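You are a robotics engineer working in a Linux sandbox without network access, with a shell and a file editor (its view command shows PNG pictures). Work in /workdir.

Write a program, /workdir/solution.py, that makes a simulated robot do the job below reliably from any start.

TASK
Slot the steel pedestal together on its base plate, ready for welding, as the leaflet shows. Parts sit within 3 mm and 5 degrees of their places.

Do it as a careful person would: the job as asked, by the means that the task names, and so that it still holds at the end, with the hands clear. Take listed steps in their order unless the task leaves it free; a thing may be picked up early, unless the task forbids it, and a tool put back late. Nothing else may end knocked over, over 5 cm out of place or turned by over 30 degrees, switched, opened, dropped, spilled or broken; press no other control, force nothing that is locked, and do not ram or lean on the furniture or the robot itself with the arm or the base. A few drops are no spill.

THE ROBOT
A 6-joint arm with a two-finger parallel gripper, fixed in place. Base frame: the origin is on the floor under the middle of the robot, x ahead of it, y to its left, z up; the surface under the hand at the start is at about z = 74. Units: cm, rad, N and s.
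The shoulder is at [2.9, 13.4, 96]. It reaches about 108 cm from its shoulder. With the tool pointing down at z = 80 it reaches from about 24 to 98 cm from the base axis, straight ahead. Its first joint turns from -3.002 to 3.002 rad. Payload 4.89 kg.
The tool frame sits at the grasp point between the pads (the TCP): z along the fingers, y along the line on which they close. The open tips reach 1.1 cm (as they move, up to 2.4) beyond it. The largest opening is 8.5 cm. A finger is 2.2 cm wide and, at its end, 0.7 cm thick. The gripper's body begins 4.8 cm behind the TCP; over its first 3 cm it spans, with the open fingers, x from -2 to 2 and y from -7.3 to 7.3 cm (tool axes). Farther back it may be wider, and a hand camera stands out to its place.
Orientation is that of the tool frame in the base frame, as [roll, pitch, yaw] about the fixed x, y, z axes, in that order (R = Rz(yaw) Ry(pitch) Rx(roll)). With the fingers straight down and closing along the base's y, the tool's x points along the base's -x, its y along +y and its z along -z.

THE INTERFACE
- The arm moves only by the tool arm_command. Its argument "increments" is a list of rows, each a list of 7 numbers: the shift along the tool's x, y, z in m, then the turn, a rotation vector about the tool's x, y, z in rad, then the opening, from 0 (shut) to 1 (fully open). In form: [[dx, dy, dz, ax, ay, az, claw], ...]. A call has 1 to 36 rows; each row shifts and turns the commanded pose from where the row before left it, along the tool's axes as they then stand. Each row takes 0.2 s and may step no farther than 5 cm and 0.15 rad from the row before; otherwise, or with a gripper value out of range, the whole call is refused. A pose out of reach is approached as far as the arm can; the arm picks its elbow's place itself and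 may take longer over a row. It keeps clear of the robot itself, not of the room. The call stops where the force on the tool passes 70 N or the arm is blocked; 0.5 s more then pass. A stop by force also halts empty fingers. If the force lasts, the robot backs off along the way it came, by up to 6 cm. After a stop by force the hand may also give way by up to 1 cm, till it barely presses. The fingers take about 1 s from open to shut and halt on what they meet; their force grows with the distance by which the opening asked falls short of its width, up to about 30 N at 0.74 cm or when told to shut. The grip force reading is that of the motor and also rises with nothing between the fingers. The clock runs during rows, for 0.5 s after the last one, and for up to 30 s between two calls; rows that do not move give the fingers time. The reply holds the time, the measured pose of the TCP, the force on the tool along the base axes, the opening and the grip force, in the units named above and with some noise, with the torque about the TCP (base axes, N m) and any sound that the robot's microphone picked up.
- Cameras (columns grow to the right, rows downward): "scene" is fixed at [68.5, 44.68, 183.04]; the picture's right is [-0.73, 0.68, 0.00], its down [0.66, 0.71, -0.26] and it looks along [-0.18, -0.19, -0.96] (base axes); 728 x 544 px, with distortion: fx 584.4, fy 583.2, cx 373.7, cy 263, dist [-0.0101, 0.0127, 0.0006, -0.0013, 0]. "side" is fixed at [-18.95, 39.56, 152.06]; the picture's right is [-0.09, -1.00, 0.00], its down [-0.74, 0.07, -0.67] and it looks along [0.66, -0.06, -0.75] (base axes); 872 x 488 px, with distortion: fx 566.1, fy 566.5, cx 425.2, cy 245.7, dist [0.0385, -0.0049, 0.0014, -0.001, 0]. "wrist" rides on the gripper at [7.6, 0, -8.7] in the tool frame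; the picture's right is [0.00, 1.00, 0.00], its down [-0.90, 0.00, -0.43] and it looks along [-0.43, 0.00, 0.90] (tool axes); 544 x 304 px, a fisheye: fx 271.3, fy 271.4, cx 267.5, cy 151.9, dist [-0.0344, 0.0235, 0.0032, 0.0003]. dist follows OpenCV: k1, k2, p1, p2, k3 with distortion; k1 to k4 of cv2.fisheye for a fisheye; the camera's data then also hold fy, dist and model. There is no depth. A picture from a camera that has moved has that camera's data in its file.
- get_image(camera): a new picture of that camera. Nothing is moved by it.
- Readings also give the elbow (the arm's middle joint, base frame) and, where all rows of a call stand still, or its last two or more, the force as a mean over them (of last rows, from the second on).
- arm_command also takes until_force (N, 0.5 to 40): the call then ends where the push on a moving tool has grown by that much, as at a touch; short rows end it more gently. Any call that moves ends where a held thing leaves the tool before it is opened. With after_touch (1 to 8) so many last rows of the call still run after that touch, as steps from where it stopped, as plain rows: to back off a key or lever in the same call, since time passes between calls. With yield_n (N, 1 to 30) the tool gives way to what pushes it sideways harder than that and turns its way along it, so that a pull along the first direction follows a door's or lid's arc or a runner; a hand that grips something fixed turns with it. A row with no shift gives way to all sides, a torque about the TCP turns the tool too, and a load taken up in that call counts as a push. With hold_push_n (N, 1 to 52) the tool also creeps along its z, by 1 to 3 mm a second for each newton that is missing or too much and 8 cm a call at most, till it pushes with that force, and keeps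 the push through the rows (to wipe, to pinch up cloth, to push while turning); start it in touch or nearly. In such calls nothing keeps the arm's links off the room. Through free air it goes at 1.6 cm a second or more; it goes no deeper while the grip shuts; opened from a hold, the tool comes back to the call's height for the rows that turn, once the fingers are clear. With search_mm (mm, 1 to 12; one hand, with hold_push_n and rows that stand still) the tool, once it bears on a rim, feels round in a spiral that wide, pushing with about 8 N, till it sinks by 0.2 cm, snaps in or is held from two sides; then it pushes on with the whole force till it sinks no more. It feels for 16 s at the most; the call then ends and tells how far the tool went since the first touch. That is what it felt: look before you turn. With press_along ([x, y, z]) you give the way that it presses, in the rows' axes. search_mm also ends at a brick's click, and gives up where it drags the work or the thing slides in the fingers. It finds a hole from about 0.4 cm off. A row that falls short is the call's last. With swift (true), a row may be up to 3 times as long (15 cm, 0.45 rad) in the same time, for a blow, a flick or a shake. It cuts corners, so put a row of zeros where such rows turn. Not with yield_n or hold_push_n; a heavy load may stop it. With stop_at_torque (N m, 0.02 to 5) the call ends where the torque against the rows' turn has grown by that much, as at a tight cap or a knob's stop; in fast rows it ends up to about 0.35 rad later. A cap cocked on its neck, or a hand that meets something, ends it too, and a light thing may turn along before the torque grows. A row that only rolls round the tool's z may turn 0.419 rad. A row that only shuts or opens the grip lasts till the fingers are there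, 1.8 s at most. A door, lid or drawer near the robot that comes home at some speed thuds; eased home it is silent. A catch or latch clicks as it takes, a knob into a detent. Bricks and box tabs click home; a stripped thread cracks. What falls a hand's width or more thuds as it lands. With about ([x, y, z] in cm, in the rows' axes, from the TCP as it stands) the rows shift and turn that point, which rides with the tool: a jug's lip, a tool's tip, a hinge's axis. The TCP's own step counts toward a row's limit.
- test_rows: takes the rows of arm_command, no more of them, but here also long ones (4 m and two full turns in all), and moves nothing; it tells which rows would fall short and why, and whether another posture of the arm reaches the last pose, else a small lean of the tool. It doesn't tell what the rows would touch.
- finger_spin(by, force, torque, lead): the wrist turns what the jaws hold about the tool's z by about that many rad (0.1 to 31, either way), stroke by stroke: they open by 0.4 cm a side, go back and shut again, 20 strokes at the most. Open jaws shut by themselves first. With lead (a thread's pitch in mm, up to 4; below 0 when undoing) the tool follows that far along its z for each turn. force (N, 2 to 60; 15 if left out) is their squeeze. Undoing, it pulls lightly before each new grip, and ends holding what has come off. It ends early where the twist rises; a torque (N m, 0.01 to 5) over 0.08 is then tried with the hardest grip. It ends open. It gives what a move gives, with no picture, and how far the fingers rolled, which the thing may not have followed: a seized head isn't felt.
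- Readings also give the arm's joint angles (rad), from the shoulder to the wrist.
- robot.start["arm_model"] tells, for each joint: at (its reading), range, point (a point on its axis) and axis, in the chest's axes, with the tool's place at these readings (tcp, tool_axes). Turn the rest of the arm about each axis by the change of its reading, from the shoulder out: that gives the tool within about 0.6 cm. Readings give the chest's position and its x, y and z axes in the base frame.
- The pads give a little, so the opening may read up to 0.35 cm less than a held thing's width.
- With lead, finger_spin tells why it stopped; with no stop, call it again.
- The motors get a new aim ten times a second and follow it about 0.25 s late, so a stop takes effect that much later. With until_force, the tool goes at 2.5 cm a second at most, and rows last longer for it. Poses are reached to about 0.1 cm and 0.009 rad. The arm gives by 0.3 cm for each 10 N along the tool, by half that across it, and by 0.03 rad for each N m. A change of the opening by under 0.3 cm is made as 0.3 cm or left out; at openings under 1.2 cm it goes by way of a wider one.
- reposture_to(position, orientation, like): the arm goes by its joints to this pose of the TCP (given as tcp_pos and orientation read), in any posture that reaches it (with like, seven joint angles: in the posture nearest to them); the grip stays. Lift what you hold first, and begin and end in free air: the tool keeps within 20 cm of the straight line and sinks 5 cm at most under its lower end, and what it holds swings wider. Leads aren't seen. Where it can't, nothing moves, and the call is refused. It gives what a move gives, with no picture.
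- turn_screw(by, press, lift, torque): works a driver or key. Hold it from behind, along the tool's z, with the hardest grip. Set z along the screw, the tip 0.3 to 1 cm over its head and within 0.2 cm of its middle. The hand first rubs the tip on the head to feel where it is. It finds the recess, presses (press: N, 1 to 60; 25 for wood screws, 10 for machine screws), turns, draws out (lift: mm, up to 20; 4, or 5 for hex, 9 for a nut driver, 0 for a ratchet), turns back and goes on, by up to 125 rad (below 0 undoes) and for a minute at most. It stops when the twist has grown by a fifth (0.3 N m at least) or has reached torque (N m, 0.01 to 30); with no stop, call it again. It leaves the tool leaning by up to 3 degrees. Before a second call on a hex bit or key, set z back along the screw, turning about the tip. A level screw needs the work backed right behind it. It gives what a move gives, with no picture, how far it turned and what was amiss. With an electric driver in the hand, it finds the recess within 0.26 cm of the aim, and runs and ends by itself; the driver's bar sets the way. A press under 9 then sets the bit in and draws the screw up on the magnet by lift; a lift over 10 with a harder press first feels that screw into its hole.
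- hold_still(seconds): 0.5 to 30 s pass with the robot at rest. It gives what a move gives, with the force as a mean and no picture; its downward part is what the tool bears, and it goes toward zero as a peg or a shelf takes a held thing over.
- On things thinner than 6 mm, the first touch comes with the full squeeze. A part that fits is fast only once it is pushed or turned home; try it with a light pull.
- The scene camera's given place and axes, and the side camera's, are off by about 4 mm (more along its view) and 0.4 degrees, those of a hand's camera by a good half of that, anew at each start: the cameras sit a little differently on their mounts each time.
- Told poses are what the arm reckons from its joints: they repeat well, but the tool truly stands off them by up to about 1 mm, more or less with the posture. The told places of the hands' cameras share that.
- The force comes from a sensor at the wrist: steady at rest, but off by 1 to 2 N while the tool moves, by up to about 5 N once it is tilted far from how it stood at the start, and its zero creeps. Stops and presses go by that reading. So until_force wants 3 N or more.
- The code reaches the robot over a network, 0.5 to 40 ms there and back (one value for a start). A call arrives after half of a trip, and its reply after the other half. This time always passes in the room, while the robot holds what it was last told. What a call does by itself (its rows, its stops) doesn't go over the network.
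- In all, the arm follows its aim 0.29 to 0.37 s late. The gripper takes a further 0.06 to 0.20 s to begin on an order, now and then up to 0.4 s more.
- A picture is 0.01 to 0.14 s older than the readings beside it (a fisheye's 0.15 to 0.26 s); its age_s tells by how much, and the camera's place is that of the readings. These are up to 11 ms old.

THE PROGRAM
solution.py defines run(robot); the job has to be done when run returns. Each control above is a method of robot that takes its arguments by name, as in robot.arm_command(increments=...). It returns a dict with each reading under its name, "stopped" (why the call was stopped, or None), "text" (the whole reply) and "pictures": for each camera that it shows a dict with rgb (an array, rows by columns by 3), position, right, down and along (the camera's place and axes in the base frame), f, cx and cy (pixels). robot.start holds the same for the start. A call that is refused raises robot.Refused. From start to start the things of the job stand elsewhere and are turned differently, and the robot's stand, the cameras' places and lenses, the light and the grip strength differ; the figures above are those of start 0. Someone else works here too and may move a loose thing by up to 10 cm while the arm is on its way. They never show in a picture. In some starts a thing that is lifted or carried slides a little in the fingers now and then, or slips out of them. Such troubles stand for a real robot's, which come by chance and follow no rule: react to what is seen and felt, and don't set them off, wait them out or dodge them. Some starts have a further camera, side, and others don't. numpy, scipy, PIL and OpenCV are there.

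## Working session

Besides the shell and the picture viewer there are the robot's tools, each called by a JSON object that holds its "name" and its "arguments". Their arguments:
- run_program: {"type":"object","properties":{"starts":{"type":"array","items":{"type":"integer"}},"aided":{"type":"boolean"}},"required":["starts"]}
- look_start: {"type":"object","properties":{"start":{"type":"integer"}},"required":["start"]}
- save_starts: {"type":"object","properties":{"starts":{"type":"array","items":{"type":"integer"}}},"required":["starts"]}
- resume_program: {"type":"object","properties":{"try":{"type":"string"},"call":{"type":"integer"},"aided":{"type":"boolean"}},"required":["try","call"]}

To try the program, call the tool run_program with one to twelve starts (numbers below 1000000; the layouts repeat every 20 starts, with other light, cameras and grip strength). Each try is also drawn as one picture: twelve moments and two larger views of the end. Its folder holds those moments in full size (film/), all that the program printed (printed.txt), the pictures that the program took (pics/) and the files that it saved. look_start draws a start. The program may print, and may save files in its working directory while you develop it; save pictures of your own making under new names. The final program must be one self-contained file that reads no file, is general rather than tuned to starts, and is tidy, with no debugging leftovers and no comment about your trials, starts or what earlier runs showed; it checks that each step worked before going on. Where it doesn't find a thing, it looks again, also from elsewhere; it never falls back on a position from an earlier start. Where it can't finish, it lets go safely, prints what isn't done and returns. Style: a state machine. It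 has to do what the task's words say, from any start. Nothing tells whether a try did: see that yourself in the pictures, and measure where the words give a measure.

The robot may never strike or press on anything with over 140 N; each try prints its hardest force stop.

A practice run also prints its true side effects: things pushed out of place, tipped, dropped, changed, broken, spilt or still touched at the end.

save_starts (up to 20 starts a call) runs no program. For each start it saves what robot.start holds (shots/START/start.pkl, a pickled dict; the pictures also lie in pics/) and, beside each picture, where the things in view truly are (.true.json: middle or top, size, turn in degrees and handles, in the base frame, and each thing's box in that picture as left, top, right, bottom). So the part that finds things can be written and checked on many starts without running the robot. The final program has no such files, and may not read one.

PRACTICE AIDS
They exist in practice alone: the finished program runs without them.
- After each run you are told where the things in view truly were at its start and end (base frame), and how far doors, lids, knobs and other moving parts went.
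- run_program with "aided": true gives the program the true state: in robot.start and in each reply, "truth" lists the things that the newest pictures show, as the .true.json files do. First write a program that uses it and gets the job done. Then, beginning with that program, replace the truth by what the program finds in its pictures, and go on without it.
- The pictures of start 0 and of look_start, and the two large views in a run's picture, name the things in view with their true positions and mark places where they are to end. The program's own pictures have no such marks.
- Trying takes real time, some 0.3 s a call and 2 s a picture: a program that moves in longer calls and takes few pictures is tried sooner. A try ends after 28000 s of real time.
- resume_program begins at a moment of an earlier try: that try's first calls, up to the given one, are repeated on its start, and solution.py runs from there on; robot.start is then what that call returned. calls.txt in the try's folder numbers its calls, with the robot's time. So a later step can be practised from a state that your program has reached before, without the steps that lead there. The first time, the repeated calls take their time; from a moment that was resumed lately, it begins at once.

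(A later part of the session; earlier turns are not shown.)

{"name": "run_program", "arguments": {"starts": [0,3,9,14], "aided": true}}

```text
start 0: the program ran to its end; ended at 862 s after 417 calls; force stops 0; side effects: none; picture: runs/017_start0/film.png
truly, at the start (base frame, cm): long web middle [31.1, 60.8, 77.7], turned -45.0 degrees; long web middle [27.6, 57.3, 77.7], turned -45.0 degrees; cross rib middle [68.2, 23.7, 76.9], turned -45.0 degrees; cross rib middle [64.7, 20.2, 76.9], turned -45.0 degrees; cross rib middle [61.2, 16.6, 76.9], turned -45.0 degrees; end plate middle [19.1, 55.9, 77.4], turned -45.0 degrees; end plate middle [26.2, 48.8, 77.4], turned -45.0 degrees; slotted top plate middle [59.0, 7.4, 76.6], turned -45.0 degrees; wide bush middle [40.1, 27.2, 75.2], turned -39.0 degrees; wide bush middle [86.4, 7.1, 75.2], turned -88.0 degrees; lifting lug middle [15.2, 50.6, 76.8], turned -45.0 degrees; lifting lug middle [20.9, 44.9, 76.8], turned -45.0 degrees; corner boss middle [71.1, 5.9, 75.7], turned 56.0 degrees; corner boss middle [80.8, 6.1, 75.2], turned -143.0 degrees; corner boss middle [85.6, 30.2, 75.2], turned 44.0 degrees; corner boss middle [50.5, 5.0, 75.2], turned -39.0 degrees
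truly, at the end (base frame, cm): long web middle [47.4, 37.5, 77.3], turned -45.0 degrees; long web middle [59.5, 8.0, 77.1], turned -21.0 degrees; cross rib middle [68.2, 23.7, 76.9], turned -45.0 degrees; cross rib middle [64.7, 20.2, 76.9], turned -45.0 degrees; cross rib middle [61.2, 16.6, 76.9], turned -45.0 degrees; end plate middle [19.1, 55.9, 77.4], turned -45.0 degrees; end plate middle [26.2, 48.8, 77.4], turned -45.0 degrees; slotted top plate middle [59.0, 7.4, 76.6], turned -45.0 degrees; wide bush middle [40.1, 27.2, 75.2], turned -39.0 degrees; wide bush middle [86.4, 7.1, 75.2], turned -88.0 degrees; lifting lug middle [15.2, 50.6, 76.8], turned -45.0 degrees; lifting lug middle [20.9, 44.9, 76.8], turned -45.0 degrees; corner boss middle [71.1, 5.9, 75.7], turned 56.0 degrees; corner boss middle [80.8, 6.1, 75.2], turned -143.0 degrees; corner boss middle [85.6, 30.2, 75.2], turned 44.0 degrees; corner boss middle [50.5, 5.0, 75.2], turned -39.0 degrees
place
not done: one wide bush is not in its place
not done: one wide bush is not in its place
not done: one lifting lug is not in its place
not done: one lifting lug is not in its place
not done: one corner boss is not in its place
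not done: one corner boss is not in its place
not done: one corner boss is not in its place
not done: one corner boss is not in its place
END real 664 s; calls 417 pics 157 left ['long web', 'cross rib', 'cross rib', 'cross rib', 'end plate', 'end plate', 'top plate',

start 3: the program ran to its end; ended at 705 s after 364 calls; force stops 0; side effects: none; picture: runs/017_start3/film.png
truly, at the start (base frame, cm): long web middle [31.1, 67.9, 77.7], turned -45.0 degrees; long web middle [27.6, 64.4, 77.7], turned -45.0 degrees; cross rib middle [68.2, 30.8, 76.9], turned -45.0 degrees; cross rib middle [64.7, 27.2, 76.9], turned -45.0 degrees; cross rib middle [61.2, 23.7, 76.9], turned -45.0 degrees; end plate middle [19.1, 62.9, 77.4], turned -45.0 degrees; end plate middle [26.2, 55.9, 77.4], turned -45.0 degrees; slotted top plate middle [59.0, 14.5, 76.6], turned -45.0 degrees; wide bush middle [46.4, 26.5, 75.2], turned 55.0 degrees; wide bush middle [91.8, 19.4, 75.2], turned 125.0 degrees; lifting lug middle [15.2, 57.6, 76.8], turned -45.0 degrees; lifting lug middle [20.8, 52.0, 76.8], turned -45.0 degrees; corner boss middle [83.8, 30.2, 75.2], turned 40.0 degrees; corner boss middle [87.3, 27.5, 75.2], turned 75.0 degrees; corner boss middle [78.2, 42.6, 75.2], turned 54.0 degrees; corner boss middle [69.3, 3.0, 75.2], turned 110.0 degrees
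truly, at the end (base frame, cm): long web middle [43.7, 41.8, 77.3], turned -49.0 degrees; long web middle [46.7, 44.3, 77.3], turned -49.0 degrees; cross rib middle [68.2, 30.8, 76.9], turned -45.0 degrees; cross rib middle [64.7, 27.2, 76.9], turned -45.0 degrees; cross rib middle [50.7, 33.5, 75.2], turned 8.0 degrees; end plate middle [19.1, 62.9, 77.4], turned -45.0 degrees; end plate middle [26.2, 55.9, 77.4], turned -45.0 degrees; slotted top plate middle [59.0, 14.5, 76.6], turned -45.0 degrees; wide bush middle [46.4, 26.5, 75.2], turned 55.0 degrees; wide bush middle [91.8, 19.4, 75.2], turned 125.0 degrees; lifting lug middle [15.2, 57.6, 76.8], turned -45.0 degrees; lifting lug middle [20.8, 52.0, 76.8], turned -45.0 degrees; corner boss middle [83.8, 30.2, 75.2], turned 40.0 degrees; corner boss middle [87.3, 27.5, 75.2], turned 75.0 degrees; corner boss middle [78.2, 42.6, 75.2], turned 54.0 degrees; corner boss middle [69.3, 3.0, 75.2], turned 110.0 degrees
place
not done: one wide bush is not in its place
not done: one wide bush is not in its place
not done: one lifting lug is not in its place
not done: one lifting lug is not in its place
not done: one corner boss is not in its place
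not done: one corner boss is not in its place
not done: one corner boss is not in its place
not done: one corner boss is not in its place
END real 591 s; calls 364 pics 123 left ['cross rib', 'cross rib', 'cross rib', 'end plate', 'end plate', 'top plate', 'wide bush'

start 9: the program ran to its end; ended at 2712 s after 1576 calls; force stops 0; side effects: none; picture: runs/017_start9/film.png
truly, at the start (base frame, cm): long web middle [41.7, 71.4, 77.7], turned -45.0 degrees; long web middle [38.2, 67.9, 77.7], turned -45.0 degrees; cross rib middle [78.8, 34.3, 76.9], turned -45.0 degrees; cross rib middle [75.3, 30.8, 76.9], turned -45.0 degrees; cross rib middle [71.8, 27.2, 76.9], turned -45.0 degrees; end plate middle [29.7, 66.5, 77.4], turned -45.0 degrees; end plate middle [36.8, 59.4, 77.4], turned -45.0 degrees; slotted top plate middle [69.7, 18.0, 76.6], turned -45.0 degrees; wide bush middle [80.8, 41.4, 75.2], turned -162.0 degrees; wide bush middle [91.3, 43.9, 75.2], turned -61.0 degrees; lifting lug middle [25.8, 61.2, 76.8], turned -45.0 degrees; lifting lug middle [31.5, 55.5, 76.8], turned -45.0 degrees; corner boss middle [88.0, 11.5, 75.2], turned -46.0 degrees; corner boss middle [65.4, 34.9, 75.2], turned 75.0 degrees; corner boss middle [46.0, 40.8, 75.2], turned -162.0 degrees; corner boss middle [65.6, 11.3, 75.2], turned -23.0 degrees
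truly, at the end (base frame, cm): long web middle [55.1, 45.3, 77.3], turned -45.0 degrees; long web middle [58.0, 48.1, 77.3], turned -45.0 degrees; cross rib middle [52.7, 50.6, 77.5], turned 45.0 degrees; cross rib middle [56.6, 46.7, 77.5], turned 45.0 degrees; cross rib middle [60.5, 42.8, 77.5], turned 45.0 degrees; end plate middle [51.1, 52.1, 77.0], turned -135.0 degrees; end plate middle [62.1, 41.2, 77.0], turned 45.0 degrees; slotted top plate middle [56.5, 46.7, 80.2], turned -45.0 degrees; wide bush middle [54.6, 48.7, 80.8], turned -143.0 degrees; wide bush middle [58.5, 44.7, 80.8], turned -48.0 degrees; lifting lug middle [47.5, 55.6, 74.9], turned -135.0 degrees; lifting lug middle [51.0, 52.4, 81.9], turned -137.0 degrees; corner boss middle [45.6, 50.3, 75.3], turned -26.0 degrees; corner boss middle [53.0, 57.6, 75.3], turned 166.0 degrees; corner boss middle [67.6, 43.1, 75.3], turned 178.0 degrees; corner boss middle [60.2, 35.8, 75.3], turned 53.0 degrees
 1: the held thing left the tool
NOTE injected drop of end plate at row 15/18
trouble: stopped in row 1: the held thing left the tool
NOTE injected drop of end plate at row 1/6
trouble: stopped in row 1: the held thing left the tool
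NOTE injected drop of lifting lug at row 16/18
trouble: stopped in row 1: the held thing left the tool
not done: one lifting lug is not in its place
not done: one lifting lug is not in its place
END real 1691 s; calls 1576 pics 571 left ['lifting lug', 'lifting lug']

start 14: the program ran to its end; ended at 1376 s after 779 calls; force stops 0; side effects: none; picture: runs/017_start14/film.png
truly, at the start (base frame, cm): long web middle [31.1, 75.0, 77.7], turned -45.0 degrees; long web middle [27.6, 71.4, 77.7], turned -45.0 degrees; cross rib middle [68.2, 37.8, 76.9], turned -45.0 degrees; cross rib middle [64.7, 34.3, 76.9], turned -45.0 degrees; cross rib middle [61.2, 30.8, 76.9], turned -45.0 degrees; end plate middle [19.1, 70.0, 77.4], turned -45.0 degrees; end plate middle [26.2, 62.9, 77.4], turned -45.0 degrees; slotted top plate middle [59.0, 21.6, 76.6], turned -45.0 degrees; wide bush middle [69.2, 8.6, 75.2], turned -105.0 degrees; wide bush middle [58.1, 39.9, 75.2], turned -17.0 degrees; lifting lug middle [15.2, 64.7, 76.8], turned -45.0 degrees; lifting lug middle [20.8, 59.0, 76.8], turned -45.0 degrees; corner boss middle [71.5, 14.3, 75.2], turned 1.0 degrees; corner boss middle [63.7, 52.6, 75.2], turned 108.0 degrees; corner boss middle [84.3, 40.7, 75.2], turned -59.0 degrees; corner boss middle [88.7, 22.7, 75.2], turned 88.0 degrees
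truly, at the end (base frame, cm): long web middle [44.5, 48.8, 77.3], turned -45.0 degrees; long web middle [47.4, 51.6, 77.3], turned -45.0 degrees; cross rib middle [42.1, 54.1, 77.5], turned 45.0 degrees; cross rib middle [45.9, 50.2, 77.5], turned 45.0 degrees; cross rib middle [49.8, 46.3, 77.5], turned 45.0 degrees; end plate middle [51.5, 44.7, 77.0], turned -135.0 degrees; end plate middle [40.4, 55.7, 77.0], turned -135.0 degrees; slotted top plate middle [45.9, 50.2, 80.2], turned -45.0 degrees; wide bush middle [47.9, 48.3, 80.8], turned -65.0 degrees; wide bush middle [44.0, 52.1, 80.8], turned 2.0 degrees; lifting lug middle [50.8, 45.2, 81.9], turned -135.0 degrees; lifting lug middle [41.0, 55.1, 81.9], turned -135.0 degrees; corner boss middle [35.0, 53.8, 75.3], turned 51.0 degrees; corner boss middle [42.4, 61.2, 75.3], turned 148.0 degrees; corner boss middle [56.9, 46.6, 75.3], turned -39.0 degrees; corner boss middle [49.5, 39.3, 75.3], turned 160.0 degrees
5/14
trouble: stopped in row 1: the held thing left the tool
NOTE injected drop of long web at row 4/7
trouble: stopped in row 1: the held thing left the tool
NOTE injected drop of long web at row 2/19
trouble: stopped in row 1: the held thing left the tool
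NOTE injected drop of long web at row 9/12
trouble: stopped in row 1: the held thing left the tool
NOTE injected drop of cross rib at row 10/18
trouble: stopped in row 1: the held thing left the tool
END real 886 s; calls 779 pics 151 left []
```

```bash
cd /workdir && python3 sm.py 017 | cut -c1-170 | awk '!/place$/' | head -150
```

```text
##### 017_start0 w1 | scans 72 exam 22 base [] maxF 6.0 left ['long web', 'cross rib', 'cross rib', 'cross rib', 'en
  92 NOTE injected drop of long web at row 9/14
  116   found long web [-9.11, 5.5, 1.2] [-179.8, -0.0, 90.0] err [0.09, 0.02, -0.02] tilt 90
  117   plan  lean 0 w 5 to [32.5, -9.4, 3.1] roll 90.0
  133   found long web [32.44, -9.39, 3.1] [-180.0, 0.0, 90.0] err [0.1, 0.03, -0.02] tilt 90
  134   plan scoop lean 90 w 0.4 to [0.0, -2.0, 3.3] roll 0.0
  153 NOTE injected drop of long web at row 2/14
  177   found long web [26.98, -9.73, 3.1] [-154.3, 0.0, 90.0] err [0.11, 0.02, -0.02] tilt 90
  178   plan  lean 0 w 5 to [32.5, -9.4, 3.1] roll 90.0
  194   found long web [32.56, -9.32, 3.1] [-179.8, 0.0, 90.0] err [0.05, 0.03, -0.02] tilt 90
  195   plan scoop lean 90 w 0.4 to [0.0, -2.0, 3.3] roll 0.0
  211 NOTE injected drop of long web at row 1/14
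  430   plan  lean 0 w 0.4 to [0.0, 2.0, 3.3] roll 0.0
##### 017_start14 w5(sl2.83)[0.33,0.32] w24(sl3.26)[-0.18,-0.41]FAIL w1 r1 r1 r1 p1(sl2.1) p1 p1 b1 b1 l1 l1 b1 b1 b1 b1 | scans 22 exam 18 base [] maxF 7.0 left []
  82 NOTE injected drop of long web at row 5/14
  163 NOTE injected drop of long web at row 4/7
  171   found long web [0.0, 2.0, 3.28] [-0.1, -0.0, -0.0] err [0.03, 0.03, 0.02] tilt 0
  172   plan  lean 0 w 0.4 to [0.0, -2.0, 3.3] roll 0.0
  179 NOTE injected drop of long web at row 2/19
  187   found long web [-24.68, 2.34, 1.6] [5.8, 0.0, 90.0] err [0.03, 0.06, -0.0] tilt 90
  188   plan  lean 0 w 5 to [26.5, -12.6, 3.1] roll 90.0
  204   found long web [26.49, -12.78, 3.1] [0.1, -0.0, 90.0] err [0.05, 0.15, -0.0] tilt 90
  205   plan scoop lean 90 w 0.4 to [0.0, -2.0, 3.3] roll 0.0
  222 NOTE injected drop of long web at row 9/12
  256 == put_aside long web call 322 t=589.4 w=0.4
  267   found long web [2.98, -17.36, 0.2] [0.1, 0.0, 90.0] err [0.08, 0.09, -0.0] tilt 90
  268   plan  lean 0 w 5 to [26.5, -12.6, 3.1] roll 90.0
  284   found long web [26.51, -12.69, 3.1] [-0.1, 0.0, 90.0] err [0.03, 0.06, -0.0] tilt 90
  285   plan scoop lean 90 w 0.4 to [0.0, -2.0, 3.3] roll 0.0
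  320 NOTE injected drop of cross rib at row 10/18
  347   found cross rib [10.98, -7.5, 1.05] [22.2, -5.5, 102.6] err [0.01, 0.11, 0.05] tilt 104
  348   plan  lean 14 w 5 to [26.5, -12.8, 3.1] roll 90.0
  364   found cross rib [26.48, -12.83, 3.1] [0.1, 0.0, 90.0] err [0.06, 0.06, -0.0] tilt 90
  365   plan scoop lean 90 w 0.4 to [5.5, -0.0, 3.5] roll 0.0
##### 017_start3 w1 w1 | scans 5 exam 27 base [] maxF 9.6 left ['cross rib', 'cross rib', 'cross rib', 'end plate', 'e
  119 NOTE injected drop of cross rib at row 10/18
  127   found cross rib [10.9, -1.64, 1.2] [-122.8, -0.0, 90.0] err [-0.19, 0.07, -0.01] tilt 90
  128   plan drag lean 0 w 0 to [6.9, -8.56, 1.2] roll 90.0
  141   found cross rib [10.14, -3.44, 1.2] [-128.7, 0.0, 90.0] err [-0.2, 0.1, -0.01] tilt 90
  142   plan drag lean 0 w 0 to [8.64, -6.04, 1.2] roll 90.0
  155   found cross rib [10.14, -3.44, 1.2] [-128.8, 0.0, 90.0] err [-0.21, 0.1, -0.01] tilt 90
  156   plan drag lean 0 w 0 to [8.64, -6.03, 1.2] roll 90.0
  169   found cross rib [10.15, -3.44, 1.2] [-128.9, -0.0, 90.0] err [-0.22, 0.1, -0.01] tilt 90
  170   plan drag lean 0 w 0 to [8.65, -6.04, 1.2] roll 90.0
  183   found cross rib [10.14, -3.45, 1.2] [-128.7, -0.0, 90.0] err [-0.21, 0.11, -0.01] tilt 90
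  184   plan drag lean 0 w 0 to [8.64, -6.04, 1.2] roll 90.0
  197   found cross rib [10.16, -3.44, 1.2] [-128.5, 0.0, 90.0] err [-0.16, 0.04, -0.01] tilt 90
  198   plan drag lean 0 w 0 to [8.66, -6.04, 1.2] roll 90.0
  211   found cross rib [10.17, -3.46, 1.2] [-128.5, -0.0, 90.0] err [-0.17, 0.05, -0.01] tilt 90
  212   plan drag lean 0 w 0 to [8.67, -6.05, 1.2] roll 90.0
  225   found cross rib [10.16, -3.45, 1.2] [-128.4, -0.0, 90.0] err [-0.16, 0.05, -0.01] tilt 90
  226   plan drag lean 0 w 0 to [8.66, -6.05, 1.2] roll 90.0
  239   found cross rib [10.16, -3.47, 1.2] [-128.4, -0.0, 90.0] err [-0.15, 0.06, -0.01] tilt 90
  240   plan drag lean 0 w 0 to [8.66, -6.07, 1.2] roll 90.0
  253   found cross rib [10.17, -3.47, 1.2] [-128.2, -0.0, 90.0] err [-0.16, 0.06, -0.01] tilt 90
  254   plan drag lean 0 w 0 to [8.67, -6.07, 1.2] roll 90.0
  267   found cross rib [10.17, -3.48, 1.2] [-128.1, 0.0, 90.0] err [-0.17, 0.08, -0.01] tilt 90
  268   plan drag lean 0 w 0 to [8.67, -6.08, 1.2] roll 90.0
  281   found cross rib [10.16, -3.47, 1.2] [-128.1, 0.0, 90.0] err [-0.15, 0.06, -0.01] tilt 90
  282   plan drag lean 0 w 0 to [8.66, -6.07, 1.2] roll 90.0
  295   found cross rib [10.17, -3.48, 1.2] [-128.1, 0.0, 90.0] err [-0.17, 0.07, -0.01] tilt 90
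  296   plan drag lean 0 w 0 to [8.67, -6.08, 1.2] roll 90.0
  309   found cross rib [10.17, -3.47, 1.2] [-128.1, -0.0, 90.0] err [-0.16, 0.06, -0.01] tilt 90
  310   plan drag lean 0 w 0 to [8.67, -6.07, 1.2] roll 90.0
  323   found cross rib [10.17, -3.49, 1.2] [-127.9, 0.0, 90.0] err [-0.17, 0.08, -0.01] tilt 90
  324   plan drag lean 0 w 0 to [8.67, -6.08, 1.2] roll 90.0
  337   found cross rib [10.17, -3.49, 1.2] [-127.9, -0.0, 90.0] err [-0.16, 0.09, -0.01] tilt 90
  338   plan drag lean 0 w 0 to [8.67, -6.09, 1.2] roll 90.0
  351   found cross rib [10.16, -3.49, 1.2] [-127.7, -0.0, 90.0] err [-0.16, 0.09, -0.01] tilt 90
  352   plan drag lean 0 w 0 to [8.66, -6.09, 1.2] roll 90.0
  365   found cross rib [10.17, -3.5, 1.2] [-127.6, -0.0, 90.0] err [-0.17, 0.09, -0.01] tilt 90
  366   plan drag lean 0 w 0 to [8.67, -6.09, 1.2] roll 90.0
  379   found cross rib [10.18, -3.5, 1.2] [-127.5, 0.0, 90.0] err [-0.17, 0.1, -0.01] tilt 90
  380   plan drag lean 0 w 0 to [8.68, -6.1, 1.2] roll 90.0
  393   found cross rib [10.18, -3.51, 1.2] [-127.5, -0.0, 90.0] err [-0.17, 0.11, -0.01] tilt 90
##### 017_start9 w1 w1 r1 r1 r1 p1 p4[0.02,-0.04] p3[0.16,-0.04] b1 b1 l14(sl2.0)[-0.31,-0.01] b1 b1 b2 b1 | scans 78 exam 142 base ['([0.02, 0.01], -0.1)'] maxF 43.3 lef
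  154 NOTE injected drop of cross rib at row 14/19
  181   found cross rib [3.11, 1.58, 6.74] [-105.9, -0.0, 90.0] err [0.06, 0.07, -0.07] tilt 90
  182   plan  lean 0 w 5 to [26.5, -12.8, 3.1] roll 90.0
  198   found cross rib [26.55, -12.73, 3.1] [-0.1, 0.0, 90.0] err [0.02, 0.02, -0.03] tilt 90
  199   plan scoop lean 90 w 0.4 to [0.0, -0.0, 3.5] roll 0.0
  218 NOTE injected drop of cross rib at row 2/17
  226   found cross rib [21.83, -6.68, 2.59] [-158.7, -6.4, 105.9] err [0.08, 0.06, -0.02] tilt 106
  227   plan  lean 17 w 5 to [26.5, -12.8, 3.1] roll 90.0
  243   found cross rib [26.6, -12.86, 3.1] [-0.1, 0.0, 90.0] err [0.04, 0.08, -0.03] tilt 90
  244   plan scoop lean 90 w 0.4 to [0.0, -0.0, 3.5] roll 0.0
  301 NOTE injected drop of end plate at row 15/18
  309   found end plate [-7.6, -0.32, 3.95] [89.6, -0.0, 0.0] err [-0.34, 0.06, -0.08] tilt 7
  310   plan  lean 0 w 0.4 to [-7.77, -0.0, 3.05] roll 0.0
  317 NOTE injected drop of end plate at row 1/6
  376   found end plate [-12.96, -3.85, 1.03] [-36.7, -8.8, 96.4] err [0.08, 0.06, -0.06] tilt 97
  377   plan  lean 11 w 5.9 to [24.4, -12.35, 3.1] roll 90.0
  393   found end plate [24.41, -12.46, 3.1] [-0.1, 0.0, 90.0] err [0.04, 0.03, -0.03] tilt 90
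  394   plan scoop lean 90 w 0.4 to [7.77, -0.0, 3.05] roll 0.0
  521 NOTE injected drop of lifting lug at row 16/18
  1297   plan  lean 0 w 0.4 to [-6.98, 0.02, 7.9] roll 0.0
```

```bash
cd /workdir && sed -n 128,141p runs/017_start3/full.txt | cut -c1-230; echo; sed -n 195,245p runs/017_start0/full.txt | cut -c1-230; echo; sed -n 515,560p runs/017_start9/full.txt | cut -c1-200;  sed -n 1297,1345p runs/017_start9/full.txt | cut -c1-160; grep -n "F \[[^]]*[0-9][0-9]\.[0-9]" runs/017_start9/full.txt | cut -c1-160
```

```text
     plan ('cross rib [10.9, -1.64, 1.2] ypr [-122.8, -0.0, 90.0]', ('drag', 'pick', '[11.1, -1.3, 3.9] lean 0 twist 23', 'w', 0, 'tips', [-0.41, 0.3, -2.5], 'to', 'cross rib [6.9, -8.56, 1.2] ypr [-122.8, -0.0, 90.0]', '[7.1, -8.
== approach cross rib call 135 t=231.9 w=8.48
   [137] pic wrist tcp [11.14, -1.3, 8.33] TRUE-exp [-0.19, 0.07, -0.01] at [10.71, -1.57, 1.19] yaw 12.0 tilt 90
     fit_edges ([-0.041, 0.008, -0.0, -0.001, 0.0, -0.0], 0.74)
== drag cross rib call 137 t=240.2 w=0.0
   [138] t=241.5  at [11.09, -1.3, 5.88] F [-0.7, 0.7, 0.2] M [-0.08, -0.1, 0.01] w 0.0 | None
   [139] t=244.7 4 at [11.11, -1.25, 3.78] F [-0.2, 0.8, 0.3] M [-0.11, -0.03, 0.01] w 0.0 | r 13: F
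   [140] t=250.8  at [7.2, -8.15, 3.76] F [4.9, 2.2, 7.9] M [-0.15, -0.13, 0.02] w 0.0 | None
   [141] t=252.3  at [7.09, -8.39, 7.42] F [-0.4, 1.0, -0.7] M [-0.14, -0.06, -0.01] w 0.0 | None
== examine  call 141 t=252.3 w=0.0 lead 1.00 [6.9, -8.6, 1.0]
   [143] pic wrist tcp [5.07, -10.0, 14.63] 
   [145] pic wrist tcp [6.86, -10.83, 14.62] 
   [147] pic wrist tcp [8.66, -10.04, 14.63] 
     find ('cross rib', [6.9, -8.6, 1.0], 'cross rib [10.14, -3.44, 1.2] ypr [-128.7, 0.0, 90.0]', 'TRUE-exp [-0.2, 0.1, -0.01] at [9.93, -3.33, 1.19] yaw 6.0 tilt 90')

     plan ('long web [32.56, -9.32, 3.1] ypr [-179.8, 0.0, 90.0]', ('scoop', 'pick', '[32.6, -7.4, 3.1] lean 90 twist -90', 'w', 0.4, 'tips', [0.0, 0.0, -3.2], 'to', 'long web [0.0, -2.0, 3.3] ypr [180.0, 0.0, 0.0]', '[0.0, -2.0, 
== approach long web call 209 t=382.8 w=8.52
   [211] pic wrist tcp [32.47, -2.76, 7.31] TRUE-exp [0.05, 0.03, -0.02] at [32.61, -9.3, 3.08] yaw -45.0 tilt 90
     fit_edges ([-0.034, 0.052, -0.0, 0.0, -0.0, -0.0], 0.91)
== scoop long web call 211 t=390.3 w=1.96
   [212] t=392.1  at [32.53, -4.62, 5.63] F [0.1, 1.5, -0.1] M [-0.15, 0.07, 0.16] w 1.96 | None
   [213] t=394.2 5 at [32.47, -6.2, 4.4] F [0.2, 1.6, 0.3] M [-0.12, 0.04, 0.16] w 1.96 | None
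   [214] t=395.9  at [32.47, -6.16, 4.59] F [0.6, 2.3, 4.2] M [-0.43, 0.37, 0.12] w 1.08 | None
   [215] t=399.4  at [32.49, -7.2, 7.88] F [0.0, 1.2, -3.1] M [-0.12, 0.06, 0.13] w 0.4 | None
   [216] t=400.7  at [32.49, -7.19, 7.9] F [0.0, 0.9, -3.1] M [-0.1, 0.05, 0.11] w 0.4 | None
   [217] t=403.9  at [32.52, -12.76, 10.77] F [-0.1, -0.1, -2.4] M [0.02, -0.02, 0.0] w 0.4 | None
   [218] t=405.9 4 at [32.53, -12.75, 10.12] F [-0.5, -0.6, -1.9] M [0.1, -0.07, 0.0] w 0.4 | r 7: F
   [219] t=407.4  at [32.54, -12.75, 10.12] F [-0.1, -0.4, 0.1] M [0.06, 0.0, 0.0] w 1.28 | None
== grasp long web call 219 t=407.4 w=1.28
   [224] t=413.3 5 at [32.52, -12.73, 8.01] F [0.0, -0.2, 0.7] M [0.04, 0.0, 0.0] w 1.28 | None
== carry long web call 226 t=416.5 w=0.4
NOTE injected drop of long web at row 1/14
   [228] t=422.2  at [24.34, -10.07, 9.78] F [-0.2, -0.9, 0.5] M [0.13, -0.03, 0.0] w 0.0 | r 1: the held thing left the tool
trouble: stopped in row 1: the held thing left the tool
== recover long web call 228 t=422.2 w=0.0
== examine  call 230 t=425.4 w=1.0 lead 1.00 [24.3, -10.1, 0.7]
   [232] pic wrist tcp [22.6, -11.49, 14.65] 
   [234] pic wrist tcp [24.43, -12.31, 14.67] 
   [236] pic wrist tcp [26.17, -11.47, 14.67] 
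     find ('long web', [24.3, -10.1, 0.7], None, None)
== examine  call 236 t=435.8 w=8.48 lead 1.00 [32.6, -12.7, 2.9]
   [238] pic wrist tcp [30.86, -14.11, 16.83] 
   [240] pic wrist tcp [32.61, -14.99, 16.88] 
   [242] pic wrist tcp [34.34, -14.11, 16.85] 
     find ('long web', [32.6, -12.7, 2.9], None, None)
== scan  call 242 t=449.0 w=8.48 lead 0.64 [24.0, -13.0, 0.7]
   [244] pic wrist tcp [24.03, -17.88, 18.09] 
     sightings ('long web', [(0.27, [32.0, -17.0], 0.0), (0.26, [30.0, -17.0], 0.0), (0.26, [34.0, -17.0], 0.0), (0.25, [29.0, -17.0], 0.0), (0.25, [34.0, -20.0], 1.6)])
== scan  call 244 t=455.9 w=8.48 lead 0.63 [29.5, -11.0, 2.9]
   [246] pic wrist tcp [29.52, -15.88, 20.25] 
     sightings ('long web', [(0.74, [30.0, -10.0], 1.6), (0.37, [34.0, -8.0], 1.6), (0.3, [28.0, -8.0], 1.6), (0.29, [24.0, -12.0], 1.6), (0.25, [33.0, -17.0], 0.0)])
== examine  call 246 t=458.8 w=8.48 lead 0.74 [29.5, -10.2, 2.9]
   [248] pic wrist tcp [27.73, -11.64, 16.86] 
   [250] pic wrist tcp [29.52, -12.52, 16.85] 
   [252] pic wrist tcp [31.31, -11.67, 16.85] 
     find ('long web', [29.5, -10.2, 2.9], None, None)
== scan  call 252 t=467.5 w=8.48 lead 0.61 [24.5, 2.0, 5.4]
   [254] pic wrist tcp [24.51, -2.9, 22.77] 
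     sightings ('long web', [(0.32, [29.0, -5.0], 0.0), (0.27, [16.0, -0.0], 0.0), (0.27, [20.0, -6.0], 0.0), (0.27, [16.0, 2.0], 0.0), (0.26, [16.0, -4.0], 0.0)])
== scan  call 254 t=473.9 w=8.48 lead 0.60 [24.0, 5.0, 0.7]
   [256] pic wrist tcp [24.02, 0.15, 18.05] 
     sightings ('long web', [(0.27, [14.0, 0.0], 0.0), (0.27, [14.0, -1.0], 0.0), (0.27, [14.0, -4.0], 0.0), (0.26, [14.0, -2.0], 0.0), (0.22, [14.0, 3.0], 0.0)])
== scan  call 256 t=476.5 w=8.48 lead 0.58 [46.0, -13.0, 0.7]
   [258] pic wrist tcp [46.06, -17.84, 18.11] 
     sightings ('long web', [(0.28, [56.0, -16.0], 0.0), (0.28, [56.0, -18.0], 0.0), (0.27, [58.0, -15.0], 0.0), (0.27, [56.0, -17.0], 0.0), (0.27, [56.0, -15.0], 0.0)])
== scan  call 258 t=481.0 w=8.48 lead 0.57 [2.0, -13.0, 0.7]

== approach lifting lug call 557 t=982.2 w=3.44
   [559] pic wrist tcp [-24.05, -11.54, 8.59] TRUE-exp [0.08, 0.07, -0.03] at [-23.92, -11.43, 2.77] yaw -45.0 tilt 0
     fit_edges ([0.294, -0.03, 0.0, 0.001, 0.0, -0.0], 1.0)
== grasp lifting lug call 559 t=988.1 w=1.85
   [564] t=995.1 5 at [-24.01, -11.52, 4.0] F [0.6, 0.4, 0.8] M [-0.04, 0.07, 0.0] w 1.85 | None
== carry lifting lug call 566 t=998.6 w=0.41
NOTE injected drop of lifting lug at row 16/18
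   [568] t=1005.4  at [-6.99, -0.0, 12.75] F [0.1, 0.6, 0.6] M [-0.08, 0.0, -0.01] w 0.0 | r 1: the held thing left the tool
trouble: stopped in row 1: the held thing left the tool
== recover lifting lug call 568 t=1005.4 w=0.0
== examine  call 570 t=1008.7 w=1.0 lead 1.00 [-7.0, -0.0, 0.7]
   [572] pic wrist tcp [-8.76, -1.44, 13.95] 
   [574] pic wrist tcp [-7.0, -2.28, 13.92] 
   [576] pic wrist tcp [-5.18, -1.41, 13.93] 
     find ('lifting lug', [-7.0, -0.0, 0.7], None, None)
== examine  call 576 t=1016.4 w=8.51 lead 1.00 [-24.0, -11.5, 0.9]
   [578] pic wrist tcp [-25.79, -12.97, 14.1] 
   [580] pic wrist tcp [-24.0, -13.84, 14.1] 
   [582] pic wrist tcp [-22.16, -12.95, 14.09] 
     find ('lifting lug', [-24.0, -11.5, 0.9], None, None)
== scan  call 582 t=1026.8 w=8.51 lead 0.62 [0.0, 0.0, 3.5]
   [584] pic wrist tcp [-0.02, -4.84, 20.91] 
     sightings ('lifting lug', [(0.56, [9.0, -6.0], 1.6), (0.51, [-9.0, -6.0], 1.6), (0.5, [9.0, -6.0], 0.0), (0.47, [9.0, 3.0], 0.0), (0.45, [9.0, 1.0], 0.0)])
== scan  call 584 t=1031.5 w=8.51 lead 0.62 [0.0, 0.0, 6.2]
   [586] pic wrist tcp [-0.04, -4.8, 23.6] 
     sightings ('lifting lug', [(0.64, [0.0, -5.0], 0.0), (0.63, [-4.0, -5.0], 0.0), (0.6, [8.0, -6.0], 1.6), (0.56, [9.0, -6.0], 0.0), (0.54, [-8.0, -6.0], 1.6)])
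== examine  call 586 t=1033.2 w=8.51 lead 0.64 [0.0, -5.2, 6.2]
   [588] pic wrist tcp [-1.8, -6.59, 19.44] 
   [590] pic wrist tcp [0.03, -7.5, 19.45] 
   [592] pic wrist tcp [1.72, -6.68, 19.43] 
     find ('lifting lug', [0.0, -5.2, 6.2], None, None)
== examine  call 592 t=1041.0 w=8.51 lead 0.63 [-4.5, -5.2, 6.2]
   [594] pic wrist tcp [-6.3, -6.65, 19.47] 
   [596] pic wrist tcp [-4.53, -7.52, 19.46] 
   [598] pic wrist tcp [-2.7, -6.73, 19.44] 
     find ('lifting lug', [-4.5, -5.2, 6.2], None, None)
== scan  call 598 t=1051.2 w=8.51 lead 0.62 [2.0, 5.0, 0.7]
   [600] pic wrist tcp [1.93, 0.16, 18.03] 
     sightings ('lifting lug', [(0.49, [10.0, -5.0], 1.6), (0.47, [-10.0, -6.0], 1.6), (0.45, [11.0, 3.0], 0.0), (0.44, [11.0, 2.0], 0.0), (0.43, [11.0, 4.0], 0.0)])
== scan  call 600 t=1054.7 w=8.51 lead 0.60 [-20.0, 5.0, 0.7]
   [602] pic wrist tcp [-20.11, 0.12, 18.01] 
     sightings ('lifting lug', [(0.69, [-12.0, -1.0], 0.0), (0.55, [-10.0, -5.0], 1.6), (0.51, [-12.0, -5.0], 0.0), (0.48, [-10.0, 5.0], 1.6), (0.46, [-12.0, -6.0], 0.0)])
== examine  call 602 t=1057.8 w=8.51 lead 0.69 [-12.5, -1.5, 0.7]
   [604] pic wrist tcp [-14.34, -2.88, 13.93] 
   [606] pic wrist tcp [-12.55, -3.75, 13.94] 
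   [608] pic wrist tcp [-10.76, -2.89, 13.9] 
     plan ('lifting lug [-32.0, -11.5, 2.8] ypr [0.0, 0.0, 0.0]', ('', 'pick', '[-32.0, -11.5, 4.1] lean 0 twist -75', 'w', 0.4, 'tips', [0.0, 0.0, -2.99], 'to'
== approach lifting lug call 1400 t=2429.4 w=8.51
   [1402] pic wrist tcp [-32.03, -11.45, 8.54] TRUE-exp [0.02, 0.07, -0.03] at [-31.98, -11.43, 2.77] yaw -45.0 tilt 0
     fit_edges ([0.079, -0.041, 0.0, 0.006, 0.0, -0.0], 1.0)
== grasp lifting lug call 1402 t=2437.1 w=1.92
   [1407] t=2444.2 5 at [-31.95, -11.55, 4.04] F [0.1, 0.9, 1.2] M [-0.1, 0.04, 0.01] w 1.92 | None
== carry lifting lug call 1409 t=2447.4 w=0.41
   [1411] pic wrist tcp [-6.95, -0.13, 12.85] TRUE-exp [0.06, 0.03, -0.04] at [-6.88, -0.05, 11.57] yaw -135.0 tilt 0
     fit_edges ([-0.019, -0.034, 1.0, 0.002], 0.79)
== insert lifting lug call 1411 t=2451.8 w=0.41
   [1414] t=2456.8 5 at [-7.52, -0.59, 11.64] F [0.1, 0.1, 1.8] M [-0.06, 0.07, 0.02] w 0.41 | r 9: F
   [1417] t=2460.9 5 at [-6.91, -0.04, 11.59] F [0.0, 1.0, 2.3] M [-0.08, 0.01, 0.01] w 0.41 | r 6: F
   [1421] t=2466.7 5 at [-7.02, 0.04, 11.62] F [0.3, 0.9, 2.0] M [-0.05, 0.06, 0.0] w 0.41 | r 8: F
   [1426] t=2473.0 5 at [-7.09, -0.11, 12.22] F [0.4, 0.7, 1.6] M [-0.1, 0.1, 0.01] w 0.41 | r 5: F
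   [1431] t=2479.2 5 at [-6.99, -0.0, 12.9] F [0.3, 0.3, 1.8] M [-0.05, 0.08, 0.0] w 0.41 | r 4: F
   [1434] t=2483.8 5 at [-6.98, -0.03, 12.91] F [0.6, 0.8, 1.8] M [-0.09, 0.13, 0.01] w 0.41 | r 7: F
   [1436] t=2487.3 5 at [-7.13, -0.1, 12.91] F [0.2, 0.9, 1.9] M [-0.13, 0.08, 0.02] w 0.41 | r 7: F
   [1441] t=2494.1 5 at [-7.02, 0.16, 12.9] F [0.4, 0.9, 2.2] M [-0.09, 0.09, 0.01] w 0.41 | r 7: F
   [1443] t=2497.6 5 at [-6.92, -0.18, 12.9] F [0.5, 0.2, 1.8] M [0.0, 0.11, 0.0] w 0.41 | r 7: F
   [1445] t=2501.1 5 at [-6.83, 0.06, 12.9] F [0.1, 0.7, 1.7] M [-0.08, 0.06, 0.01] w 0.41 | r 7: F
   [1448] t=2505.7 5 at [-7.15, 0.08, 12.9] F [0.3, 0.7, 2.3] M [-0.09, 0.1, 0.02] w 0.41 | r 8: F
   [1450] t=2509.2 5 at [-6.83, -0.08, 12.9] F [0.6, 0.5, 2.2] M [-0.05, 0.13, 0.01] w 0.41 | r 7: F
   [1453] t=2513.8 5 at [-7.1, -0.27, 12.9] F [0.1, 0.3, 2.2] M [-0.01, 0.05, 0.02] w 0.41 | r 7: F
   [1456] t=2518.4 5 at [-6.9, 0.27, 12.92] F [0.2, 0.8, 1.8] M [-0.08, 0.04, 0.02] w 0.41 | r 7: F
   [1461] t=2526.0 5 at [-7.29, -0.04, 12.19] F [0.1, 0.3, 1.4] M [-0.09, 0.12, 0.02] w 0.41 | r 11: F
     PROBE lifting lug True off [-0.31, -0.01, 3.05] touches 14 slide 2.0
== release lifting lug call 1461 t=2526.0 w=0.41
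   [1462] t=2527.5  at [-7.29, -0.03, 12.2] F [0.5, 0.7, 0.7] M [-0.06, 0.1, 0.01] w 1.29 | None
   [1463] t=2529.3  at [-7.3, -0.04, 16.21] F [0.7, 0.6, 0.0] M [-0.06, 0.13, 0.0] w 1.29 | None
== inspect  call 1463 t=2529.3 w=1.29
   [1465] pic wrist tcp [-7.29, -0.08, 20.19] TRUE-exp [0.32, 0.15, -0.03] at [-6.66, 0.17, 7.87] yaw -135.0 tilt 10
     fit_edges ([-0.379, -0.053, 0.0, 0.0, -0.0, 0.0], 1.0)
     plan ('corner boss [-3.29, -11.63, 1.25] ypr [-0.0, -0.0, 0.0]', ('', 'pick', '[-3.3, -11.6, 3.5] lean 0 twist -3', 'w', 2.0, 'tips', [0.0, 0.0, -1.35], 't
== approach corner boss call 1466 t=2530.6 w=1.29
   [1468] pic wrist tcp [-3.36, -11.63, 7.98] TRUE-exp [0.02, 0.05, -0.08] at [-3.27, -11.57, 1.17] yaw -162.0 tilt 0
     fit_edges ([-0.047, -0.05, -0.0, -0.0, -0.0, 0.0], 0.84)
== grasp corner boss call 1468 t=2534.4 w=3.48
   [1473] t=2541.4 5 at [-3.28, -11.7, 3.52] F [0.0, 0.9, 0.9] M [-0.1, 0.02, 0.02] w 3.48 | None
== carry corner boss call 1475 t=2544.8 w=2.0
   [1477] pic wrist tcp [10.33, 5.14, 7.71] TRUE-exp [0.11, 0.1, -0.07] at [10.45, 5.26, 5.37] yaw 178.0 tilt 1
     fit_edges ([0.014, -0.001, 1.0, 0.001], 0.86)
== insert corner boss call 1477 t=2548.9 w=2.0
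   [1482] t=2557.9 5 at [10.84, 5.53, 4.55] F [0.5, 0.5, 1.7] M [-0.01, 0.08, 0.0] w 2.0 | r 19: F
   [1484] t=2560.9 5 at [10.3, 5.14, 4.45] F [-1.0, 0.5, 1.0] M [0.0, 0.05, 0.02] w 2.0 | r 5: F
   [1485] t=2563.5 14 at [10.28, 5.15, 3.62] F [-0.4, 0.2, 1.9] M [0.0, 0.06, 0.01] w 2.0 | r 8: F
     PROBE corner boss True off [-0.04, -0.05, 0.0] touches 1 slide 0.03
== release corner boss call 1485 t=2563.5 w=2.0
   [1486] t=2565.2  at [10.29, 5.14, 3.62] F [-0.2, 0.3, 1.0] M [-0.01, 0.02, 0.01] w 2.96 | None
   [1487] t=2566.7  at [10.26, 5.16, 7.55] F [0.5, 0.8, 0.6] M [-0.09, 0.1, -0.01] w 2.96 | None
439:   [476] t=849.0 14 at [-7.77, -0.04, 5.17] F [-2.1, -1.7, 10.9] M [-0.11, 0.12, 0.0] w 0.41 | None
442:   [483] t=861.5 14 at [-7.73, -0.05, 5.16] F [-5.7, -0.8, 13.6] M [0.15, 0.24, 0.03] w 0.41 | None
1241:   [1343] t=2328.5  at [-50.85, -19.4, 12.82] F [42.7, -2.6, -6.9] M [0.23, 4.89, 0.82] w 8.51 | None
1381:   [1534] t=2644.6 14 at [10.31, -5.17, 3.66] F [-2.3, -0.8, 12.9] M [-0.08, 0.22, 0.04] w 2.0 | None
```

```bash
cd /workdir && sed -n 82,112p runs/017_start14/full.txt | cut -c1-170; echo ...; sed -n 222,232p runs/017_start14/full.txt | cut -c1-170; echo; grep -n -A6 "== insert end plate" runs/017_start14/full.txt | head -20 | cut -c1-170; echo; grep -n -A40 "== review" runs/017_start9/full.txt | cut -c1-170 | head -34; sed -n 1236,1243p runs/017_start9/full.txt | cut -c1-170; sed -n 432,444p runs/017_start9/full.txt | cut -c1-170
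```

```text
NOTE injected drop of long web at row 5/14
   [89] t=155.3  at [-14.1, 1.94, 9.37] F [-0.6, 0.4, -0.2] M [-0.06, -0.06, 0.01] w 0.4 | r 1: the held thing left the tool
trouble: stopped in row 1: the held thing left the tool
== recover long web call 89 t=155.3 w=0.4
== carry long web call 90 t=157.2 w=0.4
   [92] pic wrist tcp [-0.17, 2.06, 9.32] TRUE-exp [-5.76, 0.05, -2.78] at [-5.84, 2.1, 4.6] yaw -45.0 tilt 1
     fit_edges ([-0.015, 0.002, 1.0, 0.0], 0.47)
== insert long web call 92 t=161.0 w=0.4
   [97] t=167.4 5 at [0.53, 2.54, 8.97] F [-0.6, 0.4, -2.3] M [-0.15, -0.16, 0.02] w 0.4 | r 5: F
   [99] t=170.5 5 at [-0.07, 2.02, 8.91] F [-0.7, 0.6, -1.9] M [-0.19, -0.19, 0.0] w 0.4 | r 5: F
   [102] t=175.4 5 at [-0.15, 1.87, 8.97] F [-0.3, 0.0, -1.6] M [-0.11, -0.12, 0.02] w 0.4 | r 9: F
   [106] t=181.6 5 at [-0.24, 2.06, 8.9] F [-0.6, 0.4, -1.6] M [-0.06, -0.16, 0.0] w 0.4 | r 10: F
   [111] t=188.7 5 at [-0.02, 1.91, 8.97] F [-0.6, -0.3, -1.9] M [-0.06, -0.16, 0.02] w 0.4 | r 9: F
   [113] t=192.7 5 at [-0.08, 2.24, 8.82] F [-0.6, 0.5, -2.1] M [-0.17, -0.16, 0.02] w 0.4 | r 10: F
   [114] t=194.8 14 at [0.23, 2.32, 8.24] F [-0.9, -0.1, -1.7] M [-0.12, -0.24, 0.03] w 0.4 | r 8: F
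     PROBE long web True off [0.33, 0.32, 3.0] touches 5 slide 2.83
== release long web call 114 t=194.8 w=0.4
   [115] t=196.3  at [0.24, 2.33, 8.25] F [-1.1, 0.4, 0.5] M [-0.04, -0.16, 0.02] w 1.28 | None
   [116] t=197.8  at [0.24, 2.32, 12.23] F [-1.0, -0.3, -0.8] M [0.04, -0.12, 0.0] w 1.28 | None
== inspect  call 116 t=197.8 w=1.28
   [118] pic wrist tcp [0.23, 2.28, 16.21] TRUE-exp [-5.69, 0.53, 0.7] at [-5.69, 2.53, 4.0] yaw -46.0 tilt 10
     fit_edges ([-0.269, -0.332, 0.0, 0.008, 0.0, 0.0], 0.11)
== examine  call 118 t=199.1 w=1.28 lead 1.00 [0.0, 2.0, 0.1]
   [120] pic wrist tcp [-1.86, 0.55, 14.16] 
   [122] pic wrist tcp [0.04, -0.28, 14.2] 
   [124] pic wrist tcp [1.76, 0.53, 14.06] 
     find ('long web', [0.0, 2.0, 0.1], None, None)
== scan  call 124 t=209.3 w=8.51 lead 0.64 [2.0, 5.0, 0.7]
   [126] pic wrist tcp [1.99, 0.15, 18.08] 
     sightings ('long web', [(0.53, [-6.0, 3.0], 0.0), (0.37, [-0.0, 3.0], 0.0), (0.32, [15.0, -2.0], 0.0), (0.3, [15.0, -6.0], 0.0), (0.29, [-11.0, 3.0], 0.0)])
== scan  call 126 t=216.2 w=8.51 lead 0.64 [0.0, 0.0, 3.5]
...
NOTE injected drop of long web at row 9/12
   [235] t=453.7  at [-0.01, -1.97, 9.3] F [-1.1, -0.1, 0.7] M [-0.05, -0.05, 0.03] w 0.4 | r 1: the held thing left the tool
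trouble: stopped in row 1: the held thing left the tool
== recover long web call 235 t=453.7 w=0.4
== carry long web call 236 t=455.6 w=0.4
   [238] pic wrist tcp [-0.03, -2.01, 9.36] TRUE-exp [2.9, 0.07, -3.28] at [2.86, -1.93, 4.2] yaw -45.0 tilt 1
     fit_edges ([-0.013, 0.01, 1.0, -0.001], 0.48)
== insert long web call 238 t=458.5 w=0.4
   [241] t=462.3 5 at [0.66, -2.55, 9.34] F [-1.4, 0.0, -1.3] M [0.01, -0.17, 0.02] w 0.4 | r 3: F
   [246] t=468.6 5 at [-0.05, -1.97, 9.32] F [-1.5, 0.7, -2.1] M [-0.07, -0.12, 0.04] w 0.4 | r 5: F
   [248] t=472.4 5 at [0.11, -1.97, 9.33] F [-1.0, 0.3, -1.3] M [-0.03, -0.1, 0.03] w 0.4 | r 9: F

441:== insert end plate call 535 t=971.0 w=0.4
442-   [537] t=979.0 5 at [-8.37, -0.67, 8.2] F [-2.0, 0.9, -0.9] M [-0.14, -0.25, 0.04] w 0.4 | r 29: F
443-   [542] t=988.2 5 at [-7.79, 0.02, 5.21] F [-1.5, 0.7, 1.4] M [-0.09, -0.2, 0.05] w 0.4 | r 20: F
444-     PROBE end plate True off [-0.02, 0.07, 0.01] touches 1 slide 2.1
445-== release end plate call 542 t=988.2 w=0.4
446-   [543] t=989.8  at [-7.79, 0.02, 5.21] F [-1.7, 1.1, 0.9] M [-0.19, -0.2, 0.05] w 1.28 | None
447-   [544] t=991.2  at [-7.79, -0.03, 9.19] F [-1.9, 0.5, -0.7] M [-0.09, -0.23, 0.03] w 1.28 | None
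--
460:== insert end plate call 556 t=1010.8 w=0.4
461-   [561] t=1023.6 5 at [8.3, -0.49, 6.39] F [-1.9, 0.6, -0.1] M [-0.08, -0.25, 0.06] w 0.4 | None
462-   [562] t=1024.9 5 at [8.28, -0.5, 6.09] F [-1.6, 0.6, 1.2] M [-0.08, -0.24, 0.05] w 0.4 | r 4: F
463-   [564] t=1028.7 5 at [7.79, 0.08, 5.19] F [-1.8, 0.2, 0.5] M [-0.05, -0.22, 0.05] w 0.4 | r 10: F
464-     PROBE end plate True off [0.02, 0.02, -0.03] touches 1 slide -0.03
465-== release end plate call 564 t=1028.7 w=0.4
466-   [565] t=1030.2  at [7.79, 0.08, 5.2] F [-1.6, 0.4, 0.7] M [-0.06, -0.2, 0.06] w 1.28 | None

1410:== review  call 1561 t=2691.8 w=2.96
1411-   [1563] pic wrist tcp [2.9, -1.01, 16.1] 
1412-     fit_edges ([0.034, -0.109, -0.0, -0.0, -0.0, -0.0], 0.9)
1413-   [1565] pic wrist tcp [-2.67, -0.97, 16.04] 
1414-     fit_edges ([0.026, -0.064, -0.0, -0.0, -0.0, -0.0], 0.82)
1415-   [1567] pic wrist tcp [-6.94, -0.97, 17.21] 
1416-     fit_edges ([0.027, 0.014, -0.0, 0.008, -0.0, 0.0], 0.28)
1417-   [1569] pic wrist tcp [10.34, 4.12, 10.58] 
1418-     fit_edges ([0.015, 0.003, -0.0, -0.0, 0.0, -0.0], 0.88)
1419-   [1571] pic wrist tcp [-10.38, -6.13, 10.68] 
1420-     fit_edges ([-0.005, -0.05, -0.0, -0.0, -0.0, 0.0], 0.97)
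1421-   [1573] pic wrist tcp [10.3, -6.23, 10.55] 
1422-     fit_edges ([-0.01, -0.053, -0.0, -0.0, -0.0, 0.0], 0.94)
1423-   [1575] pic wrist tcp [-10.28, 4.23, 10.66] 
1424-     fit_edges ([-0.021, -0.083, -0.0, 0.0, 0.0, -0.0], 0.91)
1425-== finish  call 1575 t=2710.2 w=8.51
1426-not done: one lifting lug is not in its place
1427-not done: one lifting lug is not in its place
1428-END real 1691 s; calls 1576 pics 571 left ['lifting lug', 'lifting lug']
     find ('lifting lug', [-39.4, 16.1, 0.7], None, None)
== scan  call 1340 t=2322.0 w=8.51 lead 0.18 [-42.0, -13.0, 0.7]
   [1342] pic wrist tcp [-38.47, -16.36, 18.09] 
     sightings ('lifting lug', [(0.44, [-54.0, -15.0], 0.0), (0.39, [-40.0, -1.0], 0.0), (0.39, [-41.0, -24.0], 0.0), (0.38, [-37.0, -1.0], 0.0), (0.37, [-55.0, -19.0], 0
== examine  call 1342 t=2326.0 w=8.51 lead 0.44 [-53.6, -15.4, 0.7]
   [1343] t=2328.5  at [-50.85, -19.4, 12.82] F [42.7, -2.6, -6.9] M [0.23, 4.89, 0.82] w 8.51 | None
   [1344] pic wrist tcp [-50.85, -19.4, 12.82] 
   [1346] pic wrist tcp [-52.92, -17.89, 14.14] 
== carry end plate call 466 t=826.2 w=0.41
   [468] pic wrist tcp [-7.68, -0.09, 13.46] TRUE-exp [0.03, 0.09, -0.05] at [-7.65, 0.02, 11.27] yaw -135.0 tilt 0
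     fit_edges ([-0.017, -0.01, 1.0, 0.0], 0.84)
== insert end plate call 468 t=830.6 w=0.41
   [471] t=841.2 5 at [-8.42, -0.59, 6.39] F [0.8, 0.3, -0.4] M [-0.04, 0.11, 0.0] w 0.41 | None
   [472] t=842.5 5 at [-8.44, -0.6, 6.08] F [0.8, 0.5, 1.3] M [-0.05, 0.07, 0.0] w 0.41 | r 4: F
   [475] t=846.9 5 at [-7.77, -0.05, 5.9] F [0.5, -0.7, -0.4] M [0.04, 0.13, -0.02] w 0.41 | r 6: F
   [476] t=849.0 14 at [-7.77, -0.04, 5.17] F [-2.1, -1.7, 10.9] M [-0.11, 0.12, 0.0] w 0.41 | None
   [478] t=853.1 5 at [-7.85, 0.11, 6.09] F [0.4, 0.1, 1.5] M [0.01, 0.02, -0.01] w 0.41 | r 9: F
   [482] t=859.3 5 at [-7.73, 0.01, 5.98] F [-0.1, 1.2, 1.4] M [-0.01, 0.13, 0.01] w 0.41 | r 10: F
   [483] t=861.5 14 at [-7.73, -0.05, 5.16] F [-5.7, -0.8, 13.6] M [0.15, 0.24, 0.03] w 0.41 | None
   [485] t=866.5 5 at [-7.75, -0.06, 5.16] F [1.1, 0.5, 1.7] M [-0.01, 0.1, -0.01] w 0.41 | r 13: F
     PROBE end plate True off [0.02, -0.04, -0.03] touches 4 slide -0.01
```

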